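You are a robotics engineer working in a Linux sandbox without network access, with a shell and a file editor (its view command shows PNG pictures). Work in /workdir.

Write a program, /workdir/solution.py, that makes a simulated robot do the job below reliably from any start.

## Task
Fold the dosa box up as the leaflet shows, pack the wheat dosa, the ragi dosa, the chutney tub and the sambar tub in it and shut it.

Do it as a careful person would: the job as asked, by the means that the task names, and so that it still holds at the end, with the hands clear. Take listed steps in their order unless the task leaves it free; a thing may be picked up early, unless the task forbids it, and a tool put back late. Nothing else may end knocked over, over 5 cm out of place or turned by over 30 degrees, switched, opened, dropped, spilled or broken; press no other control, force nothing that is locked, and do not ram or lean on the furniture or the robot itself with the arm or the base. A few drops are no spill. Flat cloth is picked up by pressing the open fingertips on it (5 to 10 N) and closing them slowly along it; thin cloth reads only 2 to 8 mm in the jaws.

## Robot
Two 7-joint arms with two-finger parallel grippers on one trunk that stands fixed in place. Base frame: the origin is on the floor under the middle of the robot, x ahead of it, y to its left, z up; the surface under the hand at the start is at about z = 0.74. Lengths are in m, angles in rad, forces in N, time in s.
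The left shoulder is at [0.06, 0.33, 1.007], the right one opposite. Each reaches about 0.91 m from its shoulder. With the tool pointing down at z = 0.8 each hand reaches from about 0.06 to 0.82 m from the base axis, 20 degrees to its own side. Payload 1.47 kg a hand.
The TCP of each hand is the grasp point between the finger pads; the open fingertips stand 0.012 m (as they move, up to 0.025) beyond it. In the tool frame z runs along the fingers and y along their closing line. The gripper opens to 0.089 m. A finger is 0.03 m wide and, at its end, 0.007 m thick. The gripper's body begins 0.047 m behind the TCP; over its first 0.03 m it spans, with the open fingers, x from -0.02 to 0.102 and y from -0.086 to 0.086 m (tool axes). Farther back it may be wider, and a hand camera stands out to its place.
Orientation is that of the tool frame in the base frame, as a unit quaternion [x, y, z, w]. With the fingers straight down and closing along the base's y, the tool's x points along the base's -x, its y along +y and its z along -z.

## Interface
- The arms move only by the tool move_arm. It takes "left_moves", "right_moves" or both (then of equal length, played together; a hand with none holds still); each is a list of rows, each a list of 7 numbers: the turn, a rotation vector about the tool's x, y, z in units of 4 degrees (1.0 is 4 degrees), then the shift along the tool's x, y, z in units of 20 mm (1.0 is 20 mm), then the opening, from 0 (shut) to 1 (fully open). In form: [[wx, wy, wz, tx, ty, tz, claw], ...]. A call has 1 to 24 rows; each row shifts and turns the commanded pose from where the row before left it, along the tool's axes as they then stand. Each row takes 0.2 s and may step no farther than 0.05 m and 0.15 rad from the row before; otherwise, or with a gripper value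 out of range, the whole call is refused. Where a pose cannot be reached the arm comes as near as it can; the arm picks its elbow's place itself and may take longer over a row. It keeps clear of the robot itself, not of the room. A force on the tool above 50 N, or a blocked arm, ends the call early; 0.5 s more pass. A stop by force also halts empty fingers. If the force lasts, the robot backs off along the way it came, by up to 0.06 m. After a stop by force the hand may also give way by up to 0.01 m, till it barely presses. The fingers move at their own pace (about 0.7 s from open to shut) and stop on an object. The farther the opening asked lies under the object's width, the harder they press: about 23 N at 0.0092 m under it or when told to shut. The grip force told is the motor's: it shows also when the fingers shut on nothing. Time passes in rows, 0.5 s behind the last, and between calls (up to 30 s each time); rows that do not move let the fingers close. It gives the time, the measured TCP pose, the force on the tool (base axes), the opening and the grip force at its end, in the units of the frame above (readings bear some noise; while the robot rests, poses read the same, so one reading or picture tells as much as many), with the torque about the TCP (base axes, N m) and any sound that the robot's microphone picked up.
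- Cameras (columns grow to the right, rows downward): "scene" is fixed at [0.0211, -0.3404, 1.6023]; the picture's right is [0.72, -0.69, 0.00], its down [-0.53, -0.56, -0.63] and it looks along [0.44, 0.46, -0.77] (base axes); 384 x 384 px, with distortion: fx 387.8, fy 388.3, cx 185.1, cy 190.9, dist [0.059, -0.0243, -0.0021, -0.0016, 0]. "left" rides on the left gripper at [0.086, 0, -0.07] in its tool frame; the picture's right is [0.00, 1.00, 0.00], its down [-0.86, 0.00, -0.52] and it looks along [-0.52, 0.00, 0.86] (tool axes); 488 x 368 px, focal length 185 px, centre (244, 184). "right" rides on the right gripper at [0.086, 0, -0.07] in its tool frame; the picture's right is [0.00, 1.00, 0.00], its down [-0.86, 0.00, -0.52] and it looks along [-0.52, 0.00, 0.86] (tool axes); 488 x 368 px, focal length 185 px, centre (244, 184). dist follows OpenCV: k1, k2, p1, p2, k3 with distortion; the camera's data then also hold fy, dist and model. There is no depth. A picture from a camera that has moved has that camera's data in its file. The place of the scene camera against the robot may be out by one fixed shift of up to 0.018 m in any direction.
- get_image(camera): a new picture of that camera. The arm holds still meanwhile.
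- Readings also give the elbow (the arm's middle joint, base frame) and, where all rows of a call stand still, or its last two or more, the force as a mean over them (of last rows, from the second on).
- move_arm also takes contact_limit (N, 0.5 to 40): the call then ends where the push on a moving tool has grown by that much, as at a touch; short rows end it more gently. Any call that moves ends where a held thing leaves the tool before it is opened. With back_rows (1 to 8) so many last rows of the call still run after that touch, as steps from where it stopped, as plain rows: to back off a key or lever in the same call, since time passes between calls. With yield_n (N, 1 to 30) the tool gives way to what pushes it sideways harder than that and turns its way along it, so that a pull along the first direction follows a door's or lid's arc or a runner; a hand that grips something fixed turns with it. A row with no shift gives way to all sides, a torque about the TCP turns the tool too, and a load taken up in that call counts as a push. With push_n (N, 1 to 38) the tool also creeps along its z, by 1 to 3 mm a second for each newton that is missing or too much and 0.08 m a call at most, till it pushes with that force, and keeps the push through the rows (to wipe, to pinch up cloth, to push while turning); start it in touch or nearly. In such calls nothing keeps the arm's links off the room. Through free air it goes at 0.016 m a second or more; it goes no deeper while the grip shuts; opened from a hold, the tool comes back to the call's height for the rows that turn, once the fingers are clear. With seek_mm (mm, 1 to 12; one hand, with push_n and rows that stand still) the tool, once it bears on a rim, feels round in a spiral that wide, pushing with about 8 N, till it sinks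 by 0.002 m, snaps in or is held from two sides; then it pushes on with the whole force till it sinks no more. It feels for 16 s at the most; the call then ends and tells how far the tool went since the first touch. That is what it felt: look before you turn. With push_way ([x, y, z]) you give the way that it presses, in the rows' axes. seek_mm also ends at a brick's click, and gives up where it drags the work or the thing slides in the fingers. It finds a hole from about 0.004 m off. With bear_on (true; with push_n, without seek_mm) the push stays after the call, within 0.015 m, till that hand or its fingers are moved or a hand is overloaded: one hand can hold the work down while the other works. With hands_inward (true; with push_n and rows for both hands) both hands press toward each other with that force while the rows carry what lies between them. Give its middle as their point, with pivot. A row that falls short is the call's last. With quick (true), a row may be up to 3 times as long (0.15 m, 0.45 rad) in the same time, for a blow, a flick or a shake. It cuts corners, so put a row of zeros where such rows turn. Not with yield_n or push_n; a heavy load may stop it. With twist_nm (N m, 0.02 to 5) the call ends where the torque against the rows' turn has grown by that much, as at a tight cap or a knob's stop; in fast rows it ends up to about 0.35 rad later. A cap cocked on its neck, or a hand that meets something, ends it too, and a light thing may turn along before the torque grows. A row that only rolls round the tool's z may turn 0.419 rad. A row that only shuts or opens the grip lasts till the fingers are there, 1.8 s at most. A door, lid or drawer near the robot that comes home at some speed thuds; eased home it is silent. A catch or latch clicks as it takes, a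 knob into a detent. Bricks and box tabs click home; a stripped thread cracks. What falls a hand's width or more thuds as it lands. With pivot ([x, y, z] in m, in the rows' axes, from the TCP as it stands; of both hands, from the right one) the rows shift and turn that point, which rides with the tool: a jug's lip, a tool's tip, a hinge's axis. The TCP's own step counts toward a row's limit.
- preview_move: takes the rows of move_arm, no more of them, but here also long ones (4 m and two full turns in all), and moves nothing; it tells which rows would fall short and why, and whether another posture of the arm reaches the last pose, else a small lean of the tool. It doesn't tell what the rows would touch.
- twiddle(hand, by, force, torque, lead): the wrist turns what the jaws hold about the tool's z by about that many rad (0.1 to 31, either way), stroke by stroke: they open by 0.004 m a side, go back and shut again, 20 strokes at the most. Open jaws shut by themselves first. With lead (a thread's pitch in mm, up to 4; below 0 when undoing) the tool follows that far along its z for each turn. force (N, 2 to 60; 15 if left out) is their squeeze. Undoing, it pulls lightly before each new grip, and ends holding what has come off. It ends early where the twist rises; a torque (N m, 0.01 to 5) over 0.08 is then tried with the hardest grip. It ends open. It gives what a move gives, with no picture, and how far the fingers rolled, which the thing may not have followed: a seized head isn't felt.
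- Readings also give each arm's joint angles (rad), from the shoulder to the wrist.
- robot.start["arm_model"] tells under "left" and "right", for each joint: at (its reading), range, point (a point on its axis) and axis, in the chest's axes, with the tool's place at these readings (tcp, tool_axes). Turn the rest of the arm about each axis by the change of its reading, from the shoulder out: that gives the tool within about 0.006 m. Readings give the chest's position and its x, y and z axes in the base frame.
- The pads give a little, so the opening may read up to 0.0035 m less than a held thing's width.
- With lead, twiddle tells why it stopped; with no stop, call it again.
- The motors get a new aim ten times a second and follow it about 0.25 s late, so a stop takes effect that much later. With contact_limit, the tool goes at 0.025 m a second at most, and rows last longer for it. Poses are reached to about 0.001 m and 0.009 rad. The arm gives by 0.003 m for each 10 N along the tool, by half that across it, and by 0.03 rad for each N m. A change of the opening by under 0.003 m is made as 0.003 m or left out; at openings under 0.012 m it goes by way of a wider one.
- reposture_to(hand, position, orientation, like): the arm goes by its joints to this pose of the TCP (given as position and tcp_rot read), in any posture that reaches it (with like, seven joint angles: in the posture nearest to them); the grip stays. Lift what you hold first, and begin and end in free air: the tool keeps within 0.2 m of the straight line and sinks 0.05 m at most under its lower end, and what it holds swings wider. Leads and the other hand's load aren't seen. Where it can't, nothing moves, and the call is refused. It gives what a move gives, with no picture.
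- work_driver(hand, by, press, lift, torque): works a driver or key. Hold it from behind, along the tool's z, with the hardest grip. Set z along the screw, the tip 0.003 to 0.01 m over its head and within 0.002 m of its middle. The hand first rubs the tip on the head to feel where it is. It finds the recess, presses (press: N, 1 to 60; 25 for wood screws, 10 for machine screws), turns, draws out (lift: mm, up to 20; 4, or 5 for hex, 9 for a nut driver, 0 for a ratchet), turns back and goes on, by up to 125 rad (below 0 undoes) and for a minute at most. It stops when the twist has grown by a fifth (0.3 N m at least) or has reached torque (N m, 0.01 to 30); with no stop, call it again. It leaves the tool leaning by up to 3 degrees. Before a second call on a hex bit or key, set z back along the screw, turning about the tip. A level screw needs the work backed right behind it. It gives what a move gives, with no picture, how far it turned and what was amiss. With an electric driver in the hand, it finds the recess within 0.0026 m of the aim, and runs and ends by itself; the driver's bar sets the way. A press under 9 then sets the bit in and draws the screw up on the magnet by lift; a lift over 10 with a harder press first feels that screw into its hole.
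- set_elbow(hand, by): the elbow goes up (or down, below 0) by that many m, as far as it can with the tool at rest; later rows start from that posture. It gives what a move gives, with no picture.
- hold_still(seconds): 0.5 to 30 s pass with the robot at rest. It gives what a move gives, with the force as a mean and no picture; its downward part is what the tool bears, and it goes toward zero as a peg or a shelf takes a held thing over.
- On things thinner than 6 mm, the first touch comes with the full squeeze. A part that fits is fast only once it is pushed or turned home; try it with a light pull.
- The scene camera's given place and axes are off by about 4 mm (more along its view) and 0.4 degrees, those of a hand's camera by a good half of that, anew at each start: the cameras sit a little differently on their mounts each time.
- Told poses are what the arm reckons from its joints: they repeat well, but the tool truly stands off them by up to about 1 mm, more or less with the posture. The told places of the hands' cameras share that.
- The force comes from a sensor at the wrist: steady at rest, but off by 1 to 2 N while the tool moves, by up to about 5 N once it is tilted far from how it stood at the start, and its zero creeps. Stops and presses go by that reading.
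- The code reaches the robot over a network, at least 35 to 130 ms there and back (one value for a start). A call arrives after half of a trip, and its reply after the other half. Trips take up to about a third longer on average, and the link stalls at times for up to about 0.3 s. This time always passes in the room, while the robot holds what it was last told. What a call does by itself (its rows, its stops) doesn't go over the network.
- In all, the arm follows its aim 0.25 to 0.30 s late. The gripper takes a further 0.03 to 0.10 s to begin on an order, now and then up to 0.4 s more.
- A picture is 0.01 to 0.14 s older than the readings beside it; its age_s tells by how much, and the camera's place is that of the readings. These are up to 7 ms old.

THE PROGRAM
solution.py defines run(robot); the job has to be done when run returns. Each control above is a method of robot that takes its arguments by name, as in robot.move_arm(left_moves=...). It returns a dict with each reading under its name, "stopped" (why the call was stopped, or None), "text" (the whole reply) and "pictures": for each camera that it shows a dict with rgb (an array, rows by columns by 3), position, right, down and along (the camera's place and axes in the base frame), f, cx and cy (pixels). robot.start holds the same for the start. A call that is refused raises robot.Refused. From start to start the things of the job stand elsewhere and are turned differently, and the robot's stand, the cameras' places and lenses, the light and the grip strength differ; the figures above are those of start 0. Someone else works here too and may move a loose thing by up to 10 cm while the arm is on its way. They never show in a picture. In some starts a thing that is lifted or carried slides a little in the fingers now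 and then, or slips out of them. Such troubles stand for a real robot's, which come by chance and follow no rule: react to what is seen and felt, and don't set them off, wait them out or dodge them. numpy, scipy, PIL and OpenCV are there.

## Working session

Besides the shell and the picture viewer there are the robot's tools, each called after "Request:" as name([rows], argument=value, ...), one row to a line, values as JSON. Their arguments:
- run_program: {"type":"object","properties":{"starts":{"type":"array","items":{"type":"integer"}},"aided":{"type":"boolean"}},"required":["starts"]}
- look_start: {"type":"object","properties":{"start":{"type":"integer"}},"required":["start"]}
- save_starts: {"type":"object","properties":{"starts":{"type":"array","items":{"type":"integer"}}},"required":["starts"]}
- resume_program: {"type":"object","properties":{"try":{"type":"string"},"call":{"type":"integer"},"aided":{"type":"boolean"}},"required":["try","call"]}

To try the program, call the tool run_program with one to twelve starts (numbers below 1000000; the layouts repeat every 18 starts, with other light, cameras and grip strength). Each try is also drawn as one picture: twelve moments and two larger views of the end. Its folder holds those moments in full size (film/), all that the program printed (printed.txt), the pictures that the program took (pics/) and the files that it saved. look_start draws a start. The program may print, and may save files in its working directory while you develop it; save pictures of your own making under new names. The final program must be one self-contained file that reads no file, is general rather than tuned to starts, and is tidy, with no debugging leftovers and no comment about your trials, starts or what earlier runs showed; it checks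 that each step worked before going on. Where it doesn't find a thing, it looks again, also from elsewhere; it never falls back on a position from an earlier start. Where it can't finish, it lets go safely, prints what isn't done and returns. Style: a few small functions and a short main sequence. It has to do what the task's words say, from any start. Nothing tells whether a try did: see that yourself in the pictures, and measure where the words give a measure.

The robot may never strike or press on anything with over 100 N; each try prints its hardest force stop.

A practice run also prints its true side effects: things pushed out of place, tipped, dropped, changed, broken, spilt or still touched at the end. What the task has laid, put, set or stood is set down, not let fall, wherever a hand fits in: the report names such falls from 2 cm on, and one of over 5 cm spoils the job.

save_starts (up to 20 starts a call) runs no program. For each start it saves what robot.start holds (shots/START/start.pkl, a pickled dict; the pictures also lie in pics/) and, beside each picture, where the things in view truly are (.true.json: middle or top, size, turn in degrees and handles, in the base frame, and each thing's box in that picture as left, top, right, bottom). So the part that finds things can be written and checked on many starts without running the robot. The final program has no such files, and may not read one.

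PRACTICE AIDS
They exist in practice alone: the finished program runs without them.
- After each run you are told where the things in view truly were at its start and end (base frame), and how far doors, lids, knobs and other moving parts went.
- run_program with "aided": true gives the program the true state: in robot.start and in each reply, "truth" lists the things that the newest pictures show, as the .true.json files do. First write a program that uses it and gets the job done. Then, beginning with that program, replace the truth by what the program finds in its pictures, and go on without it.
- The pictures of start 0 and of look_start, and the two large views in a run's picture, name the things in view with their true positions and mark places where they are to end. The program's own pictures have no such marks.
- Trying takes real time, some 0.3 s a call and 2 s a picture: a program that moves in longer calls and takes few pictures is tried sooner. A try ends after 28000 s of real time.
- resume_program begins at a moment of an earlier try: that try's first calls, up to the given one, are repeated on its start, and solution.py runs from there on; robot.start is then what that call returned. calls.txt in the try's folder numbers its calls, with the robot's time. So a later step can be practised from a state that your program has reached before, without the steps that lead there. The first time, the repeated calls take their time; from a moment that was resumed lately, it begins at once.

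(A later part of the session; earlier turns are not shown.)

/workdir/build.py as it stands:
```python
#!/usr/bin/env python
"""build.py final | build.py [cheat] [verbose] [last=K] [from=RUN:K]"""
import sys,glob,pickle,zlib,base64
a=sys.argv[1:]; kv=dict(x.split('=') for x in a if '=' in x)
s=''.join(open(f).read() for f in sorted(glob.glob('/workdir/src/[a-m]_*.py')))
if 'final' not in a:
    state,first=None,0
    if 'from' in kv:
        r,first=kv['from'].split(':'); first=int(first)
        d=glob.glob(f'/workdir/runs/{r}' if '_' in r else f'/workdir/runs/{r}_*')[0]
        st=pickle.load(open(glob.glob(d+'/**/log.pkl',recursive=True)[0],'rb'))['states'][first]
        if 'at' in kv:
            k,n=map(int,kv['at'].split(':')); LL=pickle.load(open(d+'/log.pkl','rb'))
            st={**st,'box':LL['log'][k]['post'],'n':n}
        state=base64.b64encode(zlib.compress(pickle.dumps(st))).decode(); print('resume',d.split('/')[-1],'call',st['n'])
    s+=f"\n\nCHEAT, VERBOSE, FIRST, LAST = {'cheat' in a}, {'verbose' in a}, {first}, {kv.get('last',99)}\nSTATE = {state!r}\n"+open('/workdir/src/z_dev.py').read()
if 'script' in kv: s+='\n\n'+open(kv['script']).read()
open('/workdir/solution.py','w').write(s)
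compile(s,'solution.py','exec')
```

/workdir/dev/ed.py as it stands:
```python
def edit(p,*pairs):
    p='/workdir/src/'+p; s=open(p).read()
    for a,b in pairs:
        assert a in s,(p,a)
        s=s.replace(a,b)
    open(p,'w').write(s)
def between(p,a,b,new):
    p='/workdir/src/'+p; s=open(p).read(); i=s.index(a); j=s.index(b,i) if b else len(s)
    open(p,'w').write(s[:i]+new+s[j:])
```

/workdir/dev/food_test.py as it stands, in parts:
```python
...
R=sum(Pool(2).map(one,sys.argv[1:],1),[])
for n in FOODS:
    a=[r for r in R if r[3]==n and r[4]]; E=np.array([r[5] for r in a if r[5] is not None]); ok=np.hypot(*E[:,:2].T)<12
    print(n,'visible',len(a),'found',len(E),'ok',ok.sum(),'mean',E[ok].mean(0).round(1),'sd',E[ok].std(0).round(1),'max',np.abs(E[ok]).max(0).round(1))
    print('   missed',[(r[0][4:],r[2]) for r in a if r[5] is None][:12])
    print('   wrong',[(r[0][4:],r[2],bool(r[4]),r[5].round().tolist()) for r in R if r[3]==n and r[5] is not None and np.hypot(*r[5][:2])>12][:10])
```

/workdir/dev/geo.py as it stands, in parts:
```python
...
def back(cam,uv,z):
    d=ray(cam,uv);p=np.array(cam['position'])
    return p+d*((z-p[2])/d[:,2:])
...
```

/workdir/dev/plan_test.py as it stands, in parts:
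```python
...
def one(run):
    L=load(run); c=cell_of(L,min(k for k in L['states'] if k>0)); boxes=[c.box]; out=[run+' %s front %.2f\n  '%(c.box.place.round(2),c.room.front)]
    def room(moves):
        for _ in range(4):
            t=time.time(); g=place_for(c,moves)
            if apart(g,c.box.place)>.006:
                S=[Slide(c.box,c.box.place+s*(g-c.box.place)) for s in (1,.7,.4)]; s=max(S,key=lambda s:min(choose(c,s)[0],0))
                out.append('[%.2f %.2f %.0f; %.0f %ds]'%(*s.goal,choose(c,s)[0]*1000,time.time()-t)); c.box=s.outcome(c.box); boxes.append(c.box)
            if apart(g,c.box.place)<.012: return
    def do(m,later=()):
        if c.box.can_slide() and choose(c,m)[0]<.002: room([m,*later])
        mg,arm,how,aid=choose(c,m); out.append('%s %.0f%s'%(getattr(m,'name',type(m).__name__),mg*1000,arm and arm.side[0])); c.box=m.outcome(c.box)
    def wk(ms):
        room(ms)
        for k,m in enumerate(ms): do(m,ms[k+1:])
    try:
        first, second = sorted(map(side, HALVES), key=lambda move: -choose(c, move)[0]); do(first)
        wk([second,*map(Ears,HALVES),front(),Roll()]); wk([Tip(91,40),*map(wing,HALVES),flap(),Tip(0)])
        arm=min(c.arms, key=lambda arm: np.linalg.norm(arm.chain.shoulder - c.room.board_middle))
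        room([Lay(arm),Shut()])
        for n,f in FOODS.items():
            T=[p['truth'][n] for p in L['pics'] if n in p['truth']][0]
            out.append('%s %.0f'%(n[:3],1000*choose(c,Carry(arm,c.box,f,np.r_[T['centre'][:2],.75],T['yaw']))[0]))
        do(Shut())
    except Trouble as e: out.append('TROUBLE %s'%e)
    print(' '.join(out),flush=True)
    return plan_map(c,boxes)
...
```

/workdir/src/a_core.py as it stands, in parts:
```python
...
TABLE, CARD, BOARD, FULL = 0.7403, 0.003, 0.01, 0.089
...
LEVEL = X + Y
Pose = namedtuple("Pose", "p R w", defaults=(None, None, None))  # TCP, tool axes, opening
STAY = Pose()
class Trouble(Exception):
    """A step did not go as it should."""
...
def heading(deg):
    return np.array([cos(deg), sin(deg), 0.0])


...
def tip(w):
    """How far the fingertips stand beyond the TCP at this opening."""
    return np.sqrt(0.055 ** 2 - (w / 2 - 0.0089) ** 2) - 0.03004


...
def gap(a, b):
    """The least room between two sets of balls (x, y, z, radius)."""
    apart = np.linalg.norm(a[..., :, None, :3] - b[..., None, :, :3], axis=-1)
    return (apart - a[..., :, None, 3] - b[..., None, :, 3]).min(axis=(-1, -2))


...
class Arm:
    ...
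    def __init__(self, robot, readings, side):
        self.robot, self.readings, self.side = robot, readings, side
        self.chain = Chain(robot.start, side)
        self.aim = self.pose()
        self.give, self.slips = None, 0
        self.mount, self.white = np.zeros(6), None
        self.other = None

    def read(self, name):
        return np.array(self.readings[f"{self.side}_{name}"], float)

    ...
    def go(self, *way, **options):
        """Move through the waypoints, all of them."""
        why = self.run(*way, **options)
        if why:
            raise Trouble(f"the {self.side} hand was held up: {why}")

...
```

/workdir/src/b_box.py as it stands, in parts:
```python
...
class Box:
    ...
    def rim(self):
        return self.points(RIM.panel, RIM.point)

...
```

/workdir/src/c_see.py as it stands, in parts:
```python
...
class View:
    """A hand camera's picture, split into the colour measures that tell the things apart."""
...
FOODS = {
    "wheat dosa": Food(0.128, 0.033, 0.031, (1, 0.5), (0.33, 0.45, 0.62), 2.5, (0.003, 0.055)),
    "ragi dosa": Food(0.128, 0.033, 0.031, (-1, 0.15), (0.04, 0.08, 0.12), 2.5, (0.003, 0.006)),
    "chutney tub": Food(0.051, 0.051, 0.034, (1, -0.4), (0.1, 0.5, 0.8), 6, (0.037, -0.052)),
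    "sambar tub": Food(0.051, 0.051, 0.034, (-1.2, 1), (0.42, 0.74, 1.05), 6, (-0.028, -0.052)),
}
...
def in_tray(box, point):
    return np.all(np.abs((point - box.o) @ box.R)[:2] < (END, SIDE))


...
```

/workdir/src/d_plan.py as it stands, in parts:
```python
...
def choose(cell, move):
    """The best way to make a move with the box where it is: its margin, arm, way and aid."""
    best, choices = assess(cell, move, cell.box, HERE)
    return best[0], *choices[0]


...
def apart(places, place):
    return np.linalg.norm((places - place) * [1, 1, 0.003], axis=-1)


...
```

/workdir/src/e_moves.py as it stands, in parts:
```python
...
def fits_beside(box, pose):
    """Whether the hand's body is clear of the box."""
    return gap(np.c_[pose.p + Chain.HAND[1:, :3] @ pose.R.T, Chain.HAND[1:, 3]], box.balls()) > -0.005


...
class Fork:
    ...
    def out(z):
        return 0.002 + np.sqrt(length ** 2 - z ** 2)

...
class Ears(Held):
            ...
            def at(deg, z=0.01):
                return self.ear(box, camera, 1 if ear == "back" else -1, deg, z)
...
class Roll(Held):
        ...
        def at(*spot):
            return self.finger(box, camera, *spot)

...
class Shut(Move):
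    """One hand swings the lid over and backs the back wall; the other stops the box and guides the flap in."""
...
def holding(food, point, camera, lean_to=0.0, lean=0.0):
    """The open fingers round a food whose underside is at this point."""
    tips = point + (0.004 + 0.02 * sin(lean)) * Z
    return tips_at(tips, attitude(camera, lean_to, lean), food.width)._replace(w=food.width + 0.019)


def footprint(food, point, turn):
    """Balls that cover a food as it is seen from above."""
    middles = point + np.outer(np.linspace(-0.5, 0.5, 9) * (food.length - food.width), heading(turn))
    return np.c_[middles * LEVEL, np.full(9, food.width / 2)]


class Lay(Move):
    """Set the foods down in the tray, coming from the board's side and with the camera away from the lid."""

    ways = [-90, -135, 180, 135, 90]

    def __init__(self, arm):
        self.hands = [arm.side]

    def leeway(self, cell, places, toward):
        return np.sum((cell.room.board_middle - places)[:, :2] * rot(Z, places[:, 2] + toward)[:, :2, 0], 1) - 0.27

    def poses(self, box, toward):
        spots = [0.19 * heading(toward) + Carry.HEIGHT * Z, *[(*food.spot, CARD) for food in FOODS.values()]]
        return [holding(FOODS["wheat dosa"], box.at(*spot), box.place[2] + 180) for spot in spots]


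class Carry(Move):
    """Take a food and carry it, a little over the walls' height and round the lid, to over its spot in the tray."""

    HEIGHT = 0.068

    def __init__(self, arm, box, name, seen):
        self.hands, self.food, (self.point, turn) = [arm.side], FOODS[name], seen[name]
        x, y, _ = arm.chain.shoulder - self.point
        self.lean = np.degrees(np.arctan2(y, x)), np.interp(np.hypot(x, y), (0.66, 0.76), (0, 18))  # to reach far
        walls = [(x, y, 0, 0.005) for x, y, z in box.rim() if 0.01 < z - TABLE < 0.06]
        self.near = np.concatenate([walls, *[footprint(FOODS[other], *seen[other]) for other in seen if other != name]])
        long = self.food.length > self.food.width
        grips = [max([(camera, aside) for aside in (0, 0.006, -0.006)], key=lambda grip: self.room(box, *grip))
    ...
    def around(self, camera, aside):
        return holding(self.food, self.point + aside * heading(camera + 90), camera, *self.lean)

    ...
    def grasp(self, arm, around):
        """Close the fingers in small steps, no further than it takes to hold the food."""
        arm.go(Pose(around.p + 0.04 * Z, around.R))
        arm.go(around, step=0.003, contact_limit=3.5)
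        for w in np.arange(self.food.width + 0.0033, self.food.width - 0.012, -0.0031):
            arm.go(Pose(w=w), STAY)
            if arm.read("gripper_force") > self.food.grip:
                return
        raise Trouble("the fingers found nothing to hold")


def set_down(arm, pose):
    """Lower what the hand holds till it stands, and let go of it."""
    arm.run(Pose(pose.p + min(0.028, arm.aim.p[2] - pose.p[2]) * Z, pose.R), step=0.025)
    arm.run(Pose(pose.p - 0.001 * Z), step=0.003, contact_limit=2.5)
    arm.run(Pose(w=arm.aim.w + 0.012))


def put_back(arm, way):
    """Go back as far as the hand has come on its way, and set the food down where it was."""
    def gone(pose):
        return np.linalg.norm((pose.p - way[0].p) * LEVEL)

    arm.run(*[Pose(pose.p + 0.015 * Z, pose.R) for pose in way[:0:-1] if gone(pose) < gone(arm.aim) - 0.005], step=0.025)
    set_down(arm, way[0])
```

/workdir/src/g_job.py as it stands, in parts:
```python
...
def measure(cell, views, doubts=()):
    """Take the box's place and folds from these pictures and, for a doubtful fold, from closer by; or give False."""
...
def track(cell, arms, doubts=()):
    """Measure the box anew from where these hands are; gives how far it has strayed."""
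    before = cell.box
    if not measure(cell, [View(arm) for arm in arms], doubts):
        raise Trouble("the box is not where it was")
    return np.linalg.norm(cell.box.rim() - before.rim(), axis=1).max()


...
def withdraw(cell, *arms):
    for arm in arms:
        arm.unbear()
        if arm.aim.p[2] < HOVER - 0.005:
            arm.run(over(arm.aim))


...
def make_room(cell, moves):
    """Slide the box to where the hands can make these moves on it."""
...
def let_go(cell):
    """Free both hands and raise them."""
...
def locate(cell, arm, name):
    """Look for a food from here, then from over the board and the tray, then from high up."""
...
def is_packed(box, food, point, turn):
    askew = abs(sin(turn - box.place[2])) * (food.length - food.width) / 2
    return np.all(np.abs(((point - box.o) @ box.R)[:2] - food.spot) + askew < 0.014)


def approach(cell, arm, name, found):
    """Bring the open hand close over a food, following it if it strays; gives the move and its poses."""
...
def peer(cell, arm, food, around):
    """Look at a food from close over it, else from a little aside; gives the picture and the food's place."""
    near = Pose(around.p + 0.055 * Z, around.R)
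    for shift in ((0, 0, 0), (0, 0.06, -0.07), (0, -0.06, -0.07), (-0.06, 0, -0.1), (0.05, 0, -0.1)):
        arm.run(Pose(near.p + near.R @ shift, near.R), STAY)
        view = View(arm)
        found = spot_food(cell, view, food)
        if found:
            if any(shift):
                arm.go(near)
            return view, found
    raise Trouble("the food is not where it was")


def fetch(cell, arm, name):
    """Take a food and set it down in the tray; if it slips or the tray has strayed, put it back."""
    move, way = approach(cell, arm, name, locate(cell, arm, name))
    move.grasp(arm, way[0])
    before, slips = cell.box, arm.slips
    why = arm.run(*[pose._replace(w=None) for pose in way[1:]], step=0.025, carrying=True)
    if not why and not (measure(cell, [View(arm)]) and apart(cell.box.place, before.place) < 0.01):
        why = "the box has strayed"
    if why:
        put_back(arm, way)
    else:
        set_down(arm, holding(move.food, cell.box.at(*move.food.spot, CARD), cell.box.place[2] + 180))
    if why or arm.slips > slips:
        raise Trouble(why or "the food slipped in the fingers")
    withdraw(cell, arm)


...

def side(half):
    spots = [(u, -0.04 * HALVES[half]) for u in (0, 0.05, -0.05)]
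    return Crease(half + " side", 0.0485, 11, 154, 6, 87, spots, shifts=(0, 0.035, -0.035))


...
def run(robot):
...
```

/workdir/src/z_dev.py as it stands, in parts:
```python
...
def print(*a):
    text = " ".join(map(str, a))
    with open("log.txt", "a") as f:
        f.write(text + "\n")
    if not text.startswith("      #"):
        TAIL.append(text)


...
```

```bash
cd /workdir && cat > /tmp/e.py <<'E'
exec(open('/workdir/dev/ed.py').read())
edit('e_moves.py', ('''        arm.go(Pose(around.p + 0.04 * Z, around.R))
''','''        arm.go(Pose(around.p + self.OVER * Z, around.R))
'''), ('''    HEIGHT = 0.068
''','''    HEIGHT, OVER = 0.068, 0.055  # of the food's underside on its way; of the hand over its grip, for a last look
'''))
edit('g_job.py', ('around.p + 0.055 * Z','around.p + Carry.OVER * Z'))
s=open('/workdir/dev/plan_test.py').read()
s=s.replace("""        for n,f in FOODS.items():
            T=[p['truth'][n] for p in L['pics'] if n in p['truth']][0]
            out.append('%s %.0f'%(n[:3],1000*choose(c,Carry(arm,c.box,f,np.r_[T['centre'][:2],.75],T['yaw']))[0]))
""","""        seen={}
        for n in FOODS:
            T=[p['truth'][n] for p in L['pics'] if n in p['truth']][0]; seen[n]=(np.r_[T['centre'][:2],.75],T['yaw'])
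        for n in FOODS:
            m=Carry(arm,c.box,n,seen); mg,_,how,_=choose(c,m); del seen[n]
            out.append('%s %.0f(%d:%s)'%(n[:3],1000*mg,len(m.ways),how and '%.0f,%.0f'%(how[0],how[2]*1000)))
""")
open('/workdir/dev/plan_test.py','w').write(s)
E
python /tmp/e.py && ./build.py && time OMP_NUM_THREADS=1 python dev/plan_test.py 056_start1 056_start12 056_start4 056_start10 056_start5 056_start6 056_start7 056_start15 2>&1 | cut -c1-700
```

```text
056_start1 [ 0.57  0.18 98.13] front 0.42
   right side 10l [0.50 0.01 23; 30 8s] left side 18l Ears 21l Ears 4r [0.53 0.11 71; 30 2s] front wall 16r Roll 24r [0.49 -0.02 26; 30 3s] Tip 27l left wing 13l [0.59 0.06 110; 30 2s] right wing 11l flap 12l Tip 30r [0.55 0.07 104; 30 0s] whe 28(3:1,0) rag 30(3:6,0) chu 1(19:-210,0) sam 26(19:0,0) Shut 30l
056_start12 [ 0.47  0.2  -2.83] front 0.27
   left side 30l [0.51 0.20 -27; 30 10s] right side 19r Ears 15l Ears 21r front wall 17l Roll 19l [0.46 0.35 -63; 30 4s] Tip 30l left wing 20l right wing 26r flap 17r Tip 30l [0.36 0.16 18; 28 3s] whe 30(3:173,0) rag 30(3:178,0) chu 30(19:30,0) sam 30(19:30,0) Shut 17l
056_start4 [  0.55   0.22 -13.32] front 0.28
   left side 30l [0.52 0.20 -28; 30 8s] right side 22r Ears 18l Ears 19r front wall 16l Roll 19l [0.46 0.33 -61; 30 5s] Tip 29l left wing 24l right wing 16r flap 17r Tip 30l [0.37 0.19 23; 28 3s] whe 29(3:226,0) rag 30(3:51,0) chu 26(19:60,0) sam 30(19:30,0) Shut 15l
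056_start10 [  0.43   0.11 -11.64] front 0.28
   left side 30l [0.50 0.11 -33; 30 20s] right side 24r Ears 15l Ears 30r front wall 16l Roll 24l [0.42 0.16 -42; 30 3s] Tip 30r left wing 29l right wing 16r flap 20r Tip 30r [0.40 0.18 -42; 30 2s] whe 25(3:126,0) rag 30(3:131,0) chu 30(19:0,0) sam 30(19:0,0) Shut 15r
056_start5 [0.54 0.16 5.93] front 0.27
   left side 30l [0.52 0.18 -27; 30 12s] right side 18r Ears 16l Ears 23r front wall 17l Roll 19l [0.47 0.33 -63; 30 5s] Tip 30l left wing 22l right wing 21r flap 25r Tip 30l [0.37 0.18 21; 28 3s] whe 30(3:12,0) rag 30(3:17,0) chu 30(19:30,0) sam 27(19:270,0) Shut 15l
056_start6 [  0.51   0.19 -28.14] front 0.28
   left side 30l [0.51 0.21 -28; 30 8s] right side 26r Ears 16l Ears 22r front wall 16l Roll 19l [0.36 0.40 -55; 30 5s] Tip 30l left wing 23l right wing 25r flap 18r Tip 30l [0.36 0.16 17; 25 2s] whe 30(3:52,0) rag 30(3:57,0) chu 30(19:30,0) sam 30(19:30,0) Shut 15l
056_start7 [  0.48   0.21 -31.69] front 0.32
   left side 30l [0.54 0.19 -35; 30 9s] right side 22r Ears 20l Ears 16r front wall 18l Roll 19l [0.40 0.38 -59; 30 4s] Tip 30l left wing 22l right wing 27r flap 22r Tip 30l [0.40 0.21 -17; 30 2s] whe -0(3:148,0) rag 30(3:153,0) chu 30(19:0,0) sam 30(19:0,0) [0.40 0.26 -47; 30 0s] Shut 16r
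056_start15 [ 0.49  0.16 -9.63] front 0.22
   left side 30l [0.50 0.17 -31; 30 12s] right side 24r Ears 15l Ears 30r front wall 17l Roll 19l [0.47 0.28 -67; 30 4s] Tip 30l left wing 18l right wing 23r flap 22r Tip 30l [0.36 0.17 17; 30 3s] whe 30(4:104,0) rag 30(4:109,0) chu 25(19:240,0) sam 29(19:210,0) Shut 15l
real	1m37.282s
user	2m59.861s
sys	0m1.191s
```

```bash
cd /workdir && ./build.py from=056_start4:3 at=63:431 && sed -n '429,433p' runs/056_start4/calls.txt
```

```text
resume 056_start4 call 431
429 814.8 s move_arm
430 814.9 s get_image
431 815.0 s get_image
432 817.5 s get_image
433 819.3 s reposture_to
```

Request:
resume_program(try="056_start4", call=431, aided=true)

```text
start 4: the program ran to its end; ended at 968 s after 93 calls; force stops 1, the hardest at 50 N; side effects: none; picture: runs/057_start4/film.png
truly, at the start (base frame, m): dosa box middle [0.547, 0.225, 0.741], turned -103.0 degrees; wheat dosa middle [0.571, -0.08, 0.765], turned 157.0 degrees; dosa box inside top [0.549, 0.225, 0.743], turned -103.0 degrees; ragi dosa middle [0.54, -0.143, 0.765], turned 152.0 degrees; chutney tub middle [0.54, -0.247, 0.767], turned 154.0 degrees; sambar tub middle [0.459, -0.208, 0.767], turned 154.0 degrees; dosa box right front ear middle [0.409, 0.129, 0.741], turned to -0.0 degrees (shut 90.0, open 0.0); dosa box front wall middle [0.439, 0.251, 0.741], turned to -0.0 degrees (shut 90.0, open 0.0); dosa box wall top middle [0.412, 0.257, 0.741], turned to -0.0 degrees (shut 90.0, open 0.0); dosa box inner wall middle [0.386, 0.263, 0.741], turned to -0.0 degrees (shut 90.0, open 0.0); dosa box right side middle [0.518, 0.103, 0.741], turned to 0.0 degrees (shut 90.0, open 0.0); parts board middle [0.53, -0.165, 0.745],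 turned 154.0 degrees; dosa box left front ear middle [0.466, 0.373, 0.741], turned to -0.0 degrees (shut 90.0, open 0.0); dosa box right back ear middle [0.626, 0.078, 0.741], turned to 0.0 degrees (shut 90.0, open 0.0); dosa box left side middle [0.576, 0.348, 0.741], turned to 0.0 degrees (shut 90.0, open 0.0); dosa box back wall middle [0.655, 0.2, 0.741], turned to -0.0 degrees (shut 90.0, open 0.0)
truly, at the end (base frame, m): dosa box middle [0.376, 0.181, 0.741], turned -70.0 degrees; wheat dosa middle [0.365, 0.241, 0.758], turned 19.0 degrees; dosa box inside top [0.378, 0.181, 0.743], turned -70.0 degrees; ragi dosa middle [0.38, 0.192, 0.758], turned -160.0 degrees; chutney tub middle [0.45, 0.048, 0.757], turned -11.0 degrees; sambar tub middle [0.459, -0.208, 0.767], turned 154.0 degrees; dosa box wall top middle [0.298, 0.152, 0.79], turned to 86.1 degrees (shut 90.0, open 0.0); dosa box left lid wing middle [0.516, 0.337, 0.832], turned to 88.5 degrees (shut 90.0, open 0.0); dosa box inner wall middle [0.301, 0.153, 0.766], turned to 93.1 degrees (shut 90.0, open 0.0); dosa box left side middle [0.341, 0.276, 0.766], turned to 89.0 degrees (shut 90.0, open 0.0); dosa box lid flap middle [0.617, 0.27, 0.88], turned to 66.5 degrees (shut 90.0, open 0.0); dosa box front wall middle [0.295, 0.15, 0.766], turned to 89.4 degrees (shut 90.0, open 0.0); dosa box lid middle [0.557, 0.248, 0.815], turned to -1.1 degrees (shut 90.0, open 0.0); dosa box left back ear middle [0.43, 0.281, 0.766], turned to 84.5 degrees (shut 90.0, open 0.0); dosa box right lid wing middle [0.584, 0.153, 0.832], turned to 86.3 degrees (shut 90.0, open 0.0); dosa box right side middle [0.411, 0.086, 0.766], turned to 90.4 degrees (shut 90.0, open 0.0)
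truly, parts that move: dosa box right front ear turns from 90 (shut) to 0 (open) degrees: -0 at the start, -34.3 to 144.4 on the way, 89.6 at the end; dosa box front wall turns from 90 (shut) to 0 (open) degrees: -0 at the start, -0 to 90.7 on the way, 89.4 at the end; dosa box wall top turns from 90 (shut) to 0 (open) degrees: -0 at the start, -0 to 97.5 on the way, 86.1 at the end; dosa box inner wall turns from 90 (shut) to 0 (open) degrees: -0 at the start, -0 to 100.9 on the way, 93.1 at the end; dosa box right side turns from 90 (shut) to 0 (open) degrees: 0 at the start, 0 to 148.2 on the way, 90.4 at the end; dosa box left front ear turns from 90 (shut) to 0 (open) degrees: -0 at the start, -29.7 to 149.5 on the way, 89.6 at the end; dosa box right back ear turns from 90 (shut) to 0 (open) degrees: 0 at the start, -34.3 to 150.8 on the way, 86.9 at the end; dosa box left side turns from 90 (shut) to 0 (open) degrees: 0 at the start, 0 to 147.1 on the way, 89 at the end
Trying again: the right hand was held up: stopped in row 10 (right hand): the force on the
Trying again: the right hand was held up: stopped in row 10 (right hand): the force on the
Trying again: the right hand was held up: stopped in row 10 (right hand): the force on the
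Trying again: the right hand was held up: stopped in row 11 (right hand): the force on the
Trying again: the right hand was held up: stopped in row 10 (right hand): the force on the
STOPPED: the wheat dosa does not get into the box
```

```bash
cd /workdir && cut -c1-200 runs/057_start4/log.txt | head -40
```

```text
== 3 pack the food (#431 t0)
      #432 l [  2.5  22.2 340.1] [ 0.  -0.2 -0.7] w 0.0 g 22.8 o [ 1. -1.  1.]
  #434 t816 survey[0] (0.375 0.179 20.8) err [-1.  -0.1 -0.2] TIP 0 fw 90/89 wt 90/86 iw 90/93 bw 35 l -1/-1 f 65/66 ls 90/90 lfe 90/90 lbe 86/85 lw 90/88 rs 90 rfe 90 rbe 89 rw 85/86
  #435 food[1] wheat dosa (array([0.367, 0.244, 0.743]), 20) true ([0.365, 0.24, 0.758], 19.0, 0)
      #438 r [ 15.7  58.4 209. ] [ 0.4 -0.4  0.9] w 52.0 g 0.1 o [ 0. -0. -0.]
      #439 r [15.7 58.  86.2] [ 0.5 -0.1  1.3] w 52.0 g 0.1 o [ 0. -0. -0.]
  #440 food[2] wheat dosa (array([0.36 , 0.24 , 0.743]), 19) true ([0.365, 0.24, 0.758], 19.0, 0)
      #441 r [ 7.4 62.9 86.6] [-0.  -0.4  1.1] w 52.0 g 0.1 o [ 0. -1. -0.]
      #442 r [ 8.  62.7 63.5] [ 0.7 -0.5  1.4] w 52.0 g 0.0 o [-0. -0. -0.]
Trying again: the right hand was held up: stopped in row 10 (right hand): the force on the tool changed by as much as was asked; the commanded pose now lies on the row's line, as far along as the tool
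      #443 r [  7.4  63.2 159.9] [ 0.7 -0.2  0.8] w 52.0 g 0.0 o [ 0. -0. -0.]
      #444 r [  8.6  63.  209.4] [ 0.  -1.1  1.1] w 52.0 g 0.0 o [-0. -0. -0.]
      #447 r [-139.3 -352.6  339.5] [ 0.4 -0.5  1. ] w 0.0 g 20.4 o [-0. -0. -0.]
  #449 t841 survey[3] (0.375 0.178 20.9) err [-1.  -0.6 -0.1] TIP 0 fw 90/89 wt 90/86 iw 90/93 bw 35 l -1/-1 f 65/66 ls 90/89 lfe 90/90 lbe 86/85 lw 90/88 rs 90 rfe 90 rbe 89 rw 85/86
  #450 food[4] wheat dosa (array([0.366, 0.244, 0.743]), 20) true ([0.365, 0.24, 0.758], 19.0, 0)
      #453 r [ 15.2  58.8 208.8] [ 0.3 -0.6  1.3] w 52.0 g 0.1 o [-0. -1. -0.]
      #454 r [14.3 58.8 85.9] [ 0.5 -0.2  1.1] w 52.0 g 0.0 o [-0. -1. -0.]
  #455 food[5] wheat dosa (array([0.361, 0.24 , 0.743]), 18) true ([0.365, 0.24, 0.758], 19.0, 0)
      #456 r [ 8.8 64.1 85.8] [ 0.3 -0.6  1.3] w 52.0 g 0.1 o [-0. -0. -0.]
      #457 r [ 8.8 65.  63.8] [ 0.6 -0.4  1.3] w 52.0 g 0.0 o [ 0. -1. -0.]
Trying again: the right hand was held up: stopped in row 10 (right hand): the force on the tool changed by as much as was asked; the commanded pose now lies on the row's line, as far along as the tool
      #458 r [  7.9  63.7 159. ] [ 0.6 -0.8  1. ] w 52.0 g 0.1 o [-0. -0. -0.]
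      #459 r [  8.   64.3 208.3] [ 0.5 -0.5  0.4] w 52.0 g 0.0 o [ 0. -0. -0.]
      #462 r [-140.  -351.   339.7] [ 0.4 -0.4  1. ] w 0.0 g 22.1 o [ 0. -0. -1.]
  #464 t866 survey[6] (0.375 0.179 20.8) err [-0.9 -0.1 -0.2] TIP 0 fw 90/89 wt 90/86 iw 90/93 bw 34 l -0/-1 f 64/66 ls 90/89 lfe 90/90 lbe 86/84 lw 90/88 rs 90 rfe 90 rbe 88 rw 85/86
  #465 food[7] wheat dosa (array([0.366, 0.244, 0.743]), 19) true ([0.365, 0.24, 0.758], 19.0, 0)
      #468 r [ 14.4  57.9 208.5] [ 0.2 -0.6  0.9] w 52.0 g 0.1 o [-0. -0. -0.]
      #469 r [14.4 57.9 85. ] [ 0.1 -0.5  1. ] w 52.0 g 0.2 o [ 0. -0. -0.]
  #470 food[8] wheat dosa (array([0.36 , 0.24 , 0.743]), 19) true ([0.365, 0.24, 0.758], 19.0, 0)
      #471 r [ 8.8 62.6 85.7] [ 0.6 -1.3  0.7] w 52.0 g 0.1 o [-0. -1. -1.]
      #472 r [ 8.9 64.  63.9] [ 0.1 -1.2  1.6] w 52.0 g 0.1 o [-0. -0. -0.]
Trying again: the right hand was held up: stopped in row 10 (right hand): the force on the tool changed by as much as was asked; the commanded pose now lies on the row's line, as far along as the tool
      #473 r [  7.9  62.5 159. ] [ 0.5 -0.8  0.7] w 52.0 g 0.1 o [-0. -0. -0.]
      #474 r [  7.9  62.5 209.4] [ 0.5 -0.5  0.9] w 52.0 g 0.1 o [-0. -0. -1.]
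      #477 r [-139.1 -352.7  339.8] [ 0.5 -0.5  1. ] w 0.0 g 16.7 o [ 0. -0. -0.]
  #479 t893 survey[9] (0.376 0.179 20.7) err [-0.4  0.3 -0.3] TIP 0 fw 90/89 wt 90/86 iw 90/93 bw 34 l -0/-1 f 65/66 ls 90/89 lfe 90/90 lbe 85/84 lw 90/88 rs 90 rfe 90 rbe 88 rw 86/86
  #480 food[10] wheat dosa (array([0.367, 0.244, 0.743]), 20) true ([0.365, 0.24, 0.758], 19.0, 0)
      #483 r [ 14.4  57.9 208.2] [ 0.4 -0.   0.9] w 52.0 g 0.1 o [-0. -0. -0.]
      #484 r [15.5 56.8 86.5] [ 0.5 -0.7  1. ] w 52.0 g 0.0 o [-0. -0. -0.]
  #485 food[11] wheat dosa (array([0.36 , 0.241, 0.743]), 19) true ([0.365, 0.24, 0.758], 19.0, 0)
```

```bash
cd /workdir && cat > /tmp/e.py <<'E'
exec(open('/workdir/dev/ed.py').read())
between('e_moves.py', '    HEIGHT, OVER = 0.068', 'def set_down(', '''    HEIGHT, OVER = 0.068, 0.055  # of the food's underside on its way; of the hand over its grip, for a last look
    SLACK = list(product((0.0095, 0.004), repeat=2))  # between the food and each open finger

    def __init__(self, arm, box, name, seen):
        self.hands, self.food, (self.point, turn) = [arm.side], FOODS[name], seen[name]
        x, y, _ = arm.chain.shoulder - self.point
        self.lean = np.degrees(np.arctan2(y, x)), np.interp(np.hypot(x, y), (0.66, 0.76), (0, 18))  # to reach far
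        walls = [(x, y, 0, 0.009) for x, y, z in box.rim() if 0.01 < z - TABLE < 0.06]
        others = [footprint(FOODS[other], *seen[other]) for other in seen if other != name]
        self.near = np.concatenate([walls, *others, *arm.bumps])
        long = self.food.length > self.food.width
        grips = [max([(camera, slack) for slack in self.SLACK], key=lambda grip: self.room(box, *grip))
                 for camera in (turn + np.array([0, 180]) if long else box.place[2] + np.arange(0, 360, 30))]
        enough = max(self.room(box, *grip) for grip in grips) - 0.002
        ways = [((box.place[2] + 180 - grip[0]) % 360 - back, *grip) for grip in grips for back in (0, 360)
                if self.room(box, *grip) > enough]
        self.ways = sorted([way for way in ways if abs(way[0]) < 300], key=lambda way: abs(way[0]))

    def around(self, camera, slack):
        middle = self.point + (slack[0] - slack[1]) / 2 * heading(camera + 90)
        return holding(self.food, middle, camera, *self.lean)._replace(w=self.food.width + sum(slack))

    def room(self, box, camera, slack):
        """How clear the open hand is of the box and the other food, as far as that matters; tight counts less."""
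        pose = self.around(camera, slack)
        return min(gap(fingerprints(pose), self.near), 0.004) + 0.3 * sum(slack) + 0.02 * fits_beside(box, pose)

    def poses(self, box, how):
        turn, camera, slack = how
        around, spot, (u, v, _) = self.around(camera, slack), self.food.spot, (self.point - box.o) @ box.R
        round_lid = u > 0.03 and not in_tray(box, self.point)
        wide = np.copysign(0.19, v)
        via = [(u / 2 if abs(v) > 0.19 else u, wide), (0, wide)] if round_lid else np.linspace((u, v), spot, 4)[1:3]
        return [around, around._replace(p=around.p + (TABLE + self.HEIGHT - self.point[2]) * Z)] + [
            holding(self.food, box.at(*place, self.HEIGHT), camera + share * turn)
            for place, share in zip([*via, spot], (0.5, 1, 1))]

    def grasp(self, arm, around):
        """Feel down round the food and close the fingers in small steps, no further than it takes to hold it."""
        arm.go(around._replace(p=around.p + self.OVER * Z))
        if arm.run(around, step=0.003, contact_limit=3.5):
            arm.bumps.append(fingerprints(around))
            raise Trouble("the fingers came down on something")
        for w in np.arange(self.food.width + 0.0033, self.food.width - 0.012, -0.0031):
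            arm.go(Pose(w=w), STAY)
            if arm.read("gripper_force") > self.food.grip:
                return
        raise Trouble("the fingers found nothing to hold")


''')
edit('e_moves.py', ('''class Lay(Move):''','''def fingerprints(pose):
    """Balls that cover the fingertips as they are seen from above."""
    p, R, w = pose
    tips = np.array([p + R @ [x, k * (w / 2 + 0.004), tip(w)] for x in (-0.011, 0, 0.011) for k in (-1, 1)])
    return np.c_[tips * LEVEL, np.full(6, 0.004)]


class Lay(Move):'''))
edit('a_core.py', ('''        self.give, self.slips = None, 0
''','''        self.give, self.slips, self.bumps = None, 0, []
'''))
between('g_job.py', 'def fetch(', 'def side(', '''def fetch(cell, arm, name, found):
    """Take a food and set it down in the tray; if it slips or the tray has strayed, put it back."""
    move, way = approach(cell, arm, name, found)
    move.grasp(arm, way[0])
    before, slips = cell.box, arm.slips
    why = arm.run(*[pose._replace(w=None) for pose in way[1:]], step=0.025, carrying=True)
    if not why and not (measure(cell, [View(arm)]) and apart(cell.box.place, before.place) < 0.01):
        why = "the box has strayed"
    if why:
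        put_back(arm, way)
    else:
        set_down(arm, holding(move.food, cell.box.at(*move.food.spot, CARD), cell.box.place[2] + 180))
    if why or arm.slips > slips:
        raise Trouble(why or "the food slipped in the fingers")
    withdraw(cell, arm)


def put_in(cell, arm, name):
    """Pack a food, until it has been set down in the tray and is seen lying at its spot."""
    arm.bumps = []
    for _ in range(7):
        try:
            found = locate(cell, arm, name)
            if len(arm.bumps) > 1 and is_packed(cell.box, FOODS[name], *found):
                return
            fetch(cell, arm, name, found)
            track(cell, [arm])
            if is_packed(cell.box, FOODS[name], *locate(cell, arm, name)):
                return
        except Trouble as trouble:
            print("Trying again:", trouble)
            let_go(cell)
            make_room(cell, [Lay(arm), Shut()])
    raise Trouble(f"the {name} does not get into the box")


''')
E
python /tmp/e.py && sed -i "s/how and '%.0f,%.0f'%(how\[0\],how\[2\]\*1000)/how and '%.0f,%s'%(how[0],how[2])/" dev/plan_test.py && ./build.py from=056_start4:3 at=63:431
```

```text
resume 056_start4 call 431
```

Request:
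resume_program(try="056_start4", call=431, aided=true)

```text
start 4: the program ran to its end; ended at 964 s after 111 calls; force stops 0; side effects: none; picture: runs/058_start4/film.png
truly, at the start (base frame, m): dosa box middle [0.547, 0.225, 0.741], turned -103.0 degrees; wheat dosa middle [0.571, -0.08, 0.765], turned 157.0 degrees; dosa box inside top [0.549, 0.225, 0.743], turned -103.0 degrees; ragi dosa middle [0.54, -0.143, 0.765], turned 152.0 degrees; chutney tub middle [0.54, -0.247, 0.767], turned 154.0 degrees; sambar tub middle [0.459, -0.208, 0.767], turned 154.0 degrees; dosa box right front ear middle [0.409, 0.129, 0.741], turned to -0.0 degrees (shut 90.0, open 0.0); dosa box front wall middle [0.439, 0.251, 0.741], turned to -0.0 degrees (shut 90.0, open 0.0); dosa box wall top middle [0.412, 0.257, 0.741], turned to -0.0 degrees (shut 90.0, open 0.0); dosa box inner wall middle [0.386, 0.263, 0.741], turned to -0.0 degrees (shut 90.0, open 0.0); dosa box right side middle [0.518, 0.103, 0.741], turned to 0.0 degrees (shut 90.0, open 0.0); parts board middle [0.53, -0.165, 0.745], turned 154.0 degrees; dosa box left front ear middle [0.466, 0.373, 0.741], turned to -0.0 degrees (shut 90.0, open 0.0); dosa box right back ear middle [0.626, 0.078, 0.741], turned to 0.0 degrees (shut 90.0, open 0.0); dosa box left side middle [0.576, 0.348, 0.741], turned to 0.0 degrees (shut 90.0, open 0.0); dosa box back wall middle [0.655, 0.2, 0.741], turned to -0.0 degrees (shut 90.0, open 0.0)
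truly, at the end (base frame, m): dosa box inside top [0.373, 0.178, 0.743], turned -69.0 degrees; dosa box wall top middle [0.293, 0.148, 0.79], turned to 86.1 degrees (shut 90.0, open 0.0); dosa box lid middle [0.377, 0.18, 0.787], turned to 93.4 degrees (shut 90.0, open 0.0); dosa box back wall middle [0.453, 0.208, 0.766], turned to 88.3 degrees (shut 90.0, open 0.0); dosa box front wall middle [0.29, 0.147, 0.766], turned to 89.4 degrees (shut 90.0, open 0.0); dosa box inner wall middle [0.297, 0.149, 0.766], turned to 93.1 degrees (shut 90.0, open 0.0); dosa box lid flap middle [0.301, 0.151, 0.765], turned to 86.5 degrees (shut 90.0, open 0.0); dosa box left lid wing middle [0.341, 0.27, 0.768], turned to 88.5 degrees (shut 90.0, open 0.0); dosa box right lid wing middle [0.409, 0.087, 0.768], turned to 87.9 degrees (shut 90.0, open 0.0); dosa box left side middle [0.336, 0.272, 0.766], turned to 89.5 degrees (shut 90.0, open 0.0); dosa box right side middle [0.407, 0.082, 0.766], turned to 90.4 degrees (shut 90.0, open 0.0); parts board middle [0.53, -0.165, 0.745], turned 154.0 degrees
truly, parts that move: dosa box right front ear turns from 90 (shut) to 0 (open) degrees: -0 at the start, -0 to 89.6 on the way, 89.6 at the end; dosa box front wall turns from 90 (shut) to 0 (open) degrees: -0 at the start, -0 to 89.4 on the way, 89.4 at the end; dosa box wall top turns from 90 (shut) to 0 (open) degrees: -0 at the start, -0 to 86.1 on the way, 86.1 at the end; dosa box inner wall turns from 90 (shut) to 0 (open) degrees: -0 at the start, -0 to 93.1 on the way, 93.1 at the end; dosa box right side turns from 90 (shut) to 0 (open) degrees: 0 at the start, 0 to 90.4 on the way, 90.4 at the end; dosa box left front ear turns from 90 (shut) to 0 (open) degrees: -0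 at the start, -0 to -0 on the way, -0 at the end; dosa box right back ear turns from 90 (shut) to 0 (open) degrees: 0 at the start, 0 to 90 on the way, 89.5 at the end; dosa box left side turns from 90 (shut) to 0 (open) degrees: 0 at the start, 0 to 89.5 on the way, 89.5 at the end
== finished (#542 t964) mounts [array([ 0.1,  4.3,  1.5,  4.4, -0.6,  0.6]), array([ 2.6,  4.3, -0. ,  1. ,  3.3, -4.7])]
```

```bash
cd /workdir && grep -v "^      #" runs/058_start4/log.txt | cut -c1-130 | head -50; sed -n '/> Roll/,/== 2/p' runs/056_start4/log.txt | cut -c1-170
```

```text
== 3 pack the food (#431 t0)
  #434 t816 survey[0] (0.375 0.178 20.8) err [-0.9 -0.5 -0.2] TIP 0 fw 90/89 wt 90/86 iw 90/93 bw 34 l -1/-1 f 65/66 ls 90/90 lfe 
  #435 food[1] wheat dosa (array([0.367, 0.243, 0.743]), 21) true ([0.365, 0.24, 0.758], 19.0, 0)
  #440 food[2] wheat dosa (array([0.36 , 0.24 , 0.743]), 19) true ([0.365, 0.24, 0.758], 19.0, 0)
  #452 t846 track[3] (0.374 0.180 20.5) err [-1.4  1.9 -0.5] TIP 0 fw 90/89 wt 90/86 iw 90/93 bw 36/35 l -1/-1 f 65 ls 90/90 lfe 9
  #453 food[4] wheat dosa (array([0.358, 0.236, 0.743]), 21) true ([0.36, 0.235, 0.758], 21.0, 0)
  #454 food[5] ragi dosa (array([0.376, 0.189, 0.743]), 21) true ([0.381, 0.188, 0.758], -159.0, 0)
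  #459 food[6] ragi dosa (array([0.377, 0.189, 0.743]), 21) true ([0.381, 0.188, 0.758], -159.0, 0)
  #471 t869 track[7] (0.374 0.180 20.4) err [-1.3  1.2 -0.6] TIP 0 fw 90/89 wt 90/86 iw 90/93 bw 36/35 l -1/-1 f 65 ls 90/90 lfe 9
  #472 food[8] ragi dosa (array([0.376, 0.19 , 0.743]), 20) true ([0.379, 0.189, 0.758], -160.0, 0)
  #473 food[9] chutney tub (array([0.451, 0.048, 0.74 ]), 123) true ([0.45, 0.048, 0.757], -11.0, 0)
  #478 food[10] chutney tub (array([0.451, 0.048, 0.74 ]), 96) true ([0.45, 0.048, 0.757], -11.0, 0)
  #491 t895 track[11] (0.375 0.180 20.5) err [-0.9  1.  -0.5] TIP 0 fw 90/89 wt 90/86 iw 90/93 bw 36/35 l -2/-1 f 65 ls 90/90 lfe 
  #492 food[12] chutney tub (array([0.42 , 0.142, 0.743]), 65) true ([0.42, 0.141, 0.76], 49.0, 0)
  #493 food[13] sambar tub None true ([0.459, -0.208, 0.767], 154.0, 0)
  #497 food[14] sambar tub (array([ 0.46 , -0.207,  0.75 ]), 90) true ([0.459, -0.208, 0.767], 154.0, 0)
  #501 food[15] sambar tub (array([ 0.459, -0.207,  0.75 ]), 25) true ([0.459, -0.208, 0.767], 154.0, 0)
  #513 t926 track[16] (0.375 0.179 20.4) err [-0.4  0.4 -0.6] TIP 0 fw 90/89 wt 90/86 iw 90/93 bw 35/35 l -2/-1 f 65 ls 90/90 lfe 
  #514 food[17] sambar tub (array([0.37 , 0.123, 0.743]), 20) true ([0.369, 0.121, 0.76], -176.0, 0)
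  #518 t930 track[18] (0.374 0.179 20.3) err [-1.5  1.  -0.7] TIP 0 fw 90/89 wt 90/86 iw 90/93 bw 36/35 l -2/-1 f 65 ls 90/90 lfe 
  #519 food[19] wheat dosa (array([0.358, 0.238, 0.743]), 21) true ([0.36, 0.237, 0.758], 21.0, 0)
  #520 food[20] ragi dosa (array([0.376, 0.191, 0.743]), 20) true ([0.378, 0.189, 0.758], -160.0, 0)
  #521 food[21] chutney tub (array([0.422, 0.142, 0.743]), 110) true ([0.42, 0.141, 0.76], 49.0, 0)
  #522 food[22] sambar tub (array([0.369, 0.123, 0.743]), 136) true ([0.369, 0.121, 0.76], -176.0, 0)
== 4 shut the lid (#522 t930)
  #525 t935 track[23] (0.377 0.180 20.7) err [ 1.5  0.9 -0.3] TIP 0 fw 90/89 wt 90/86 iw 90/93 bw 36 l -1/-1 f 65/66 ls 90/90 lfe 
 > Shut : left -90 aid 180  (#525)
  #527 t938 track[24] (0.377 0.180 20.6) err [ 1.6  0.7 -0.4] TIP 0 fw 90/89 wt 90/86 iw 90/93 bw 35 l -1/-1 f 66/66 ls 90/90 lfe 
  #542 t964 track[25] (0.369 0.178 20.6) err [-1.4  1.3 -0.4] TIP 0 fw 90/89 wt 90/86 iw 90/93 bw 87/88 l 96/93 f 90/86 ls 90 lfe 
== finished (#542 t964) mounts [array([ 0.1,  4.3,  1.5,  4.4, -0.6,  0.6]), array([ 2.6,  4.3, -0. ,  1. ,  3.3, -4.7])]
 > Roll : left -90 aid ((0.035, -0.035), 315)  (#157)
      #158 r [ 39.2 -40.   32.6] [ 0.3 -0.6  0.4] w 0.0 g 22.1 o [ 0. -0. -0.]
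      #159 r [ 38.6 -42.   29.5] [-2.3  0.3 32. ] w 0.0 g 22.3 o [ 0. -0. -0.]
      #160 r [ 38.6 -42.   29.4] [-0.7 -0.6 33. ] w 0.0 g 21.5 o [ 0. -0. -0.]
      #161 r [ 38.4 -41.9  29.4] [ 0.1 -0.5 33.1] w 0.0 g 21.6 o [ 0. -0. -0.]
  #162 t338 track[21] (0.516 0.194 -27.2) err [ 0.2  0.2 -0.2] fw 47/45 ls 88/87 lfe 87/87 lbe 85/84 rs 86/85 rfe 82/83 rbe 88/88
      #163 l [-179.1   -0.9   86.2] [-0.2 -0.4  0. ] w 0.0 g 20.1 o [ 0. -1. 33.]
      #164 l [-56.2  -0.3  80.6] [ 1.3 -0.9  4.6] w 0.0 g 20.1 o [ 0. -0. 33.]
      #165 l [-72.1  -0.   37.8] [-3.3  0.   6.9] w 30.8 g 3.6 o [ 0. -0. 33.]
      #166 l [-71.3  -0.1  32.7] [-1.9  0.2  3. ] w 33.1 g 5.1 o [ 0. -1. 33.]
   #167 stopped in row 7 (right hand): the force on the tool passed its limit at 50 N (the readings are from after the stop); the commanded pose is now the measured one
      #167 l [-81.7  -0.1  36.7] [0.2 0.5 1.3] w 9.6 g 8.4 o [ 0. -1.  2.]
      #168 r [ 37.9 -42.6  29.6] [-1.4 -0.4 32.5] w 0.0 g 22.2 o [3. 2. 2.]
      #169 r [ 37.9 -42.6  29.6] [-1.  -1.5 33.9] w 0.0 g 22.4 o [2. 2. 2.]
      #170 r [ 37.7 -42.8  29.6] [ 0.7  0.7 32.7] w 0.0 g 21.9 o [3. 1. 2.]
      #171 l [-83.3  -1.1  34.8] [ 0.2 -0.1 -0.5] w 40.0 g 0.1 o [ 0.  1. 33.]
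      #172 l [-85.1  -0.8  91.9] [-0.   0.1 -0.9] w 40.0 g 0.0 o [ 1.  1. 32.]
      #173 l [-84.4  -0.7  79.7] [ 0.1 -0.4 -0.3] w 0.0 g 23.2 o [ 0.  1. 33.]
   #174 heard: click, click
      #174 l [-84.5  -1.1  75.9] [-1.1  0.1  1. ] w 0.0 g 22.3 o [ 0.  1. 32.]
      #175 l [-83.1  -1.4  74.5] [-10.   -2.3  26.1] w 0.0 g 21.9 o [ 1.  2. 32.]
      #176 l [-83.9  -0.3 148.8] [-0.3 -0.6 -0.4] w 0.0 g 23.0 o [ 1.  1. 32.]
      #177 r [ 38.2 -47.   61.7] [ 0.4 -0.4  0.8] w 0.0 g 21.5 o [-0. -1. -0.]
      #178 r [ 38.1 -47.5 158.9] [ 0.4 -0.7  0.8] w 0.0 g 22.1 o [ 0. -0. -0.]
  #180 t372 track[22] (0.514 0.189 -27.2) err [-0.4 -0.  -0.2] fw 90/89 wt 90/86 iw 90/93 ls 90/89 lfe 90/90 lbe 84/84 rs 90/89 rfe 90/90 rbe 87/88
== 2 fold the back wall, the wings and the flap (#180 t372)
```

```bash
cd /workdir && ./build.py && python -c "import solution"
```

```text
(no output)
```

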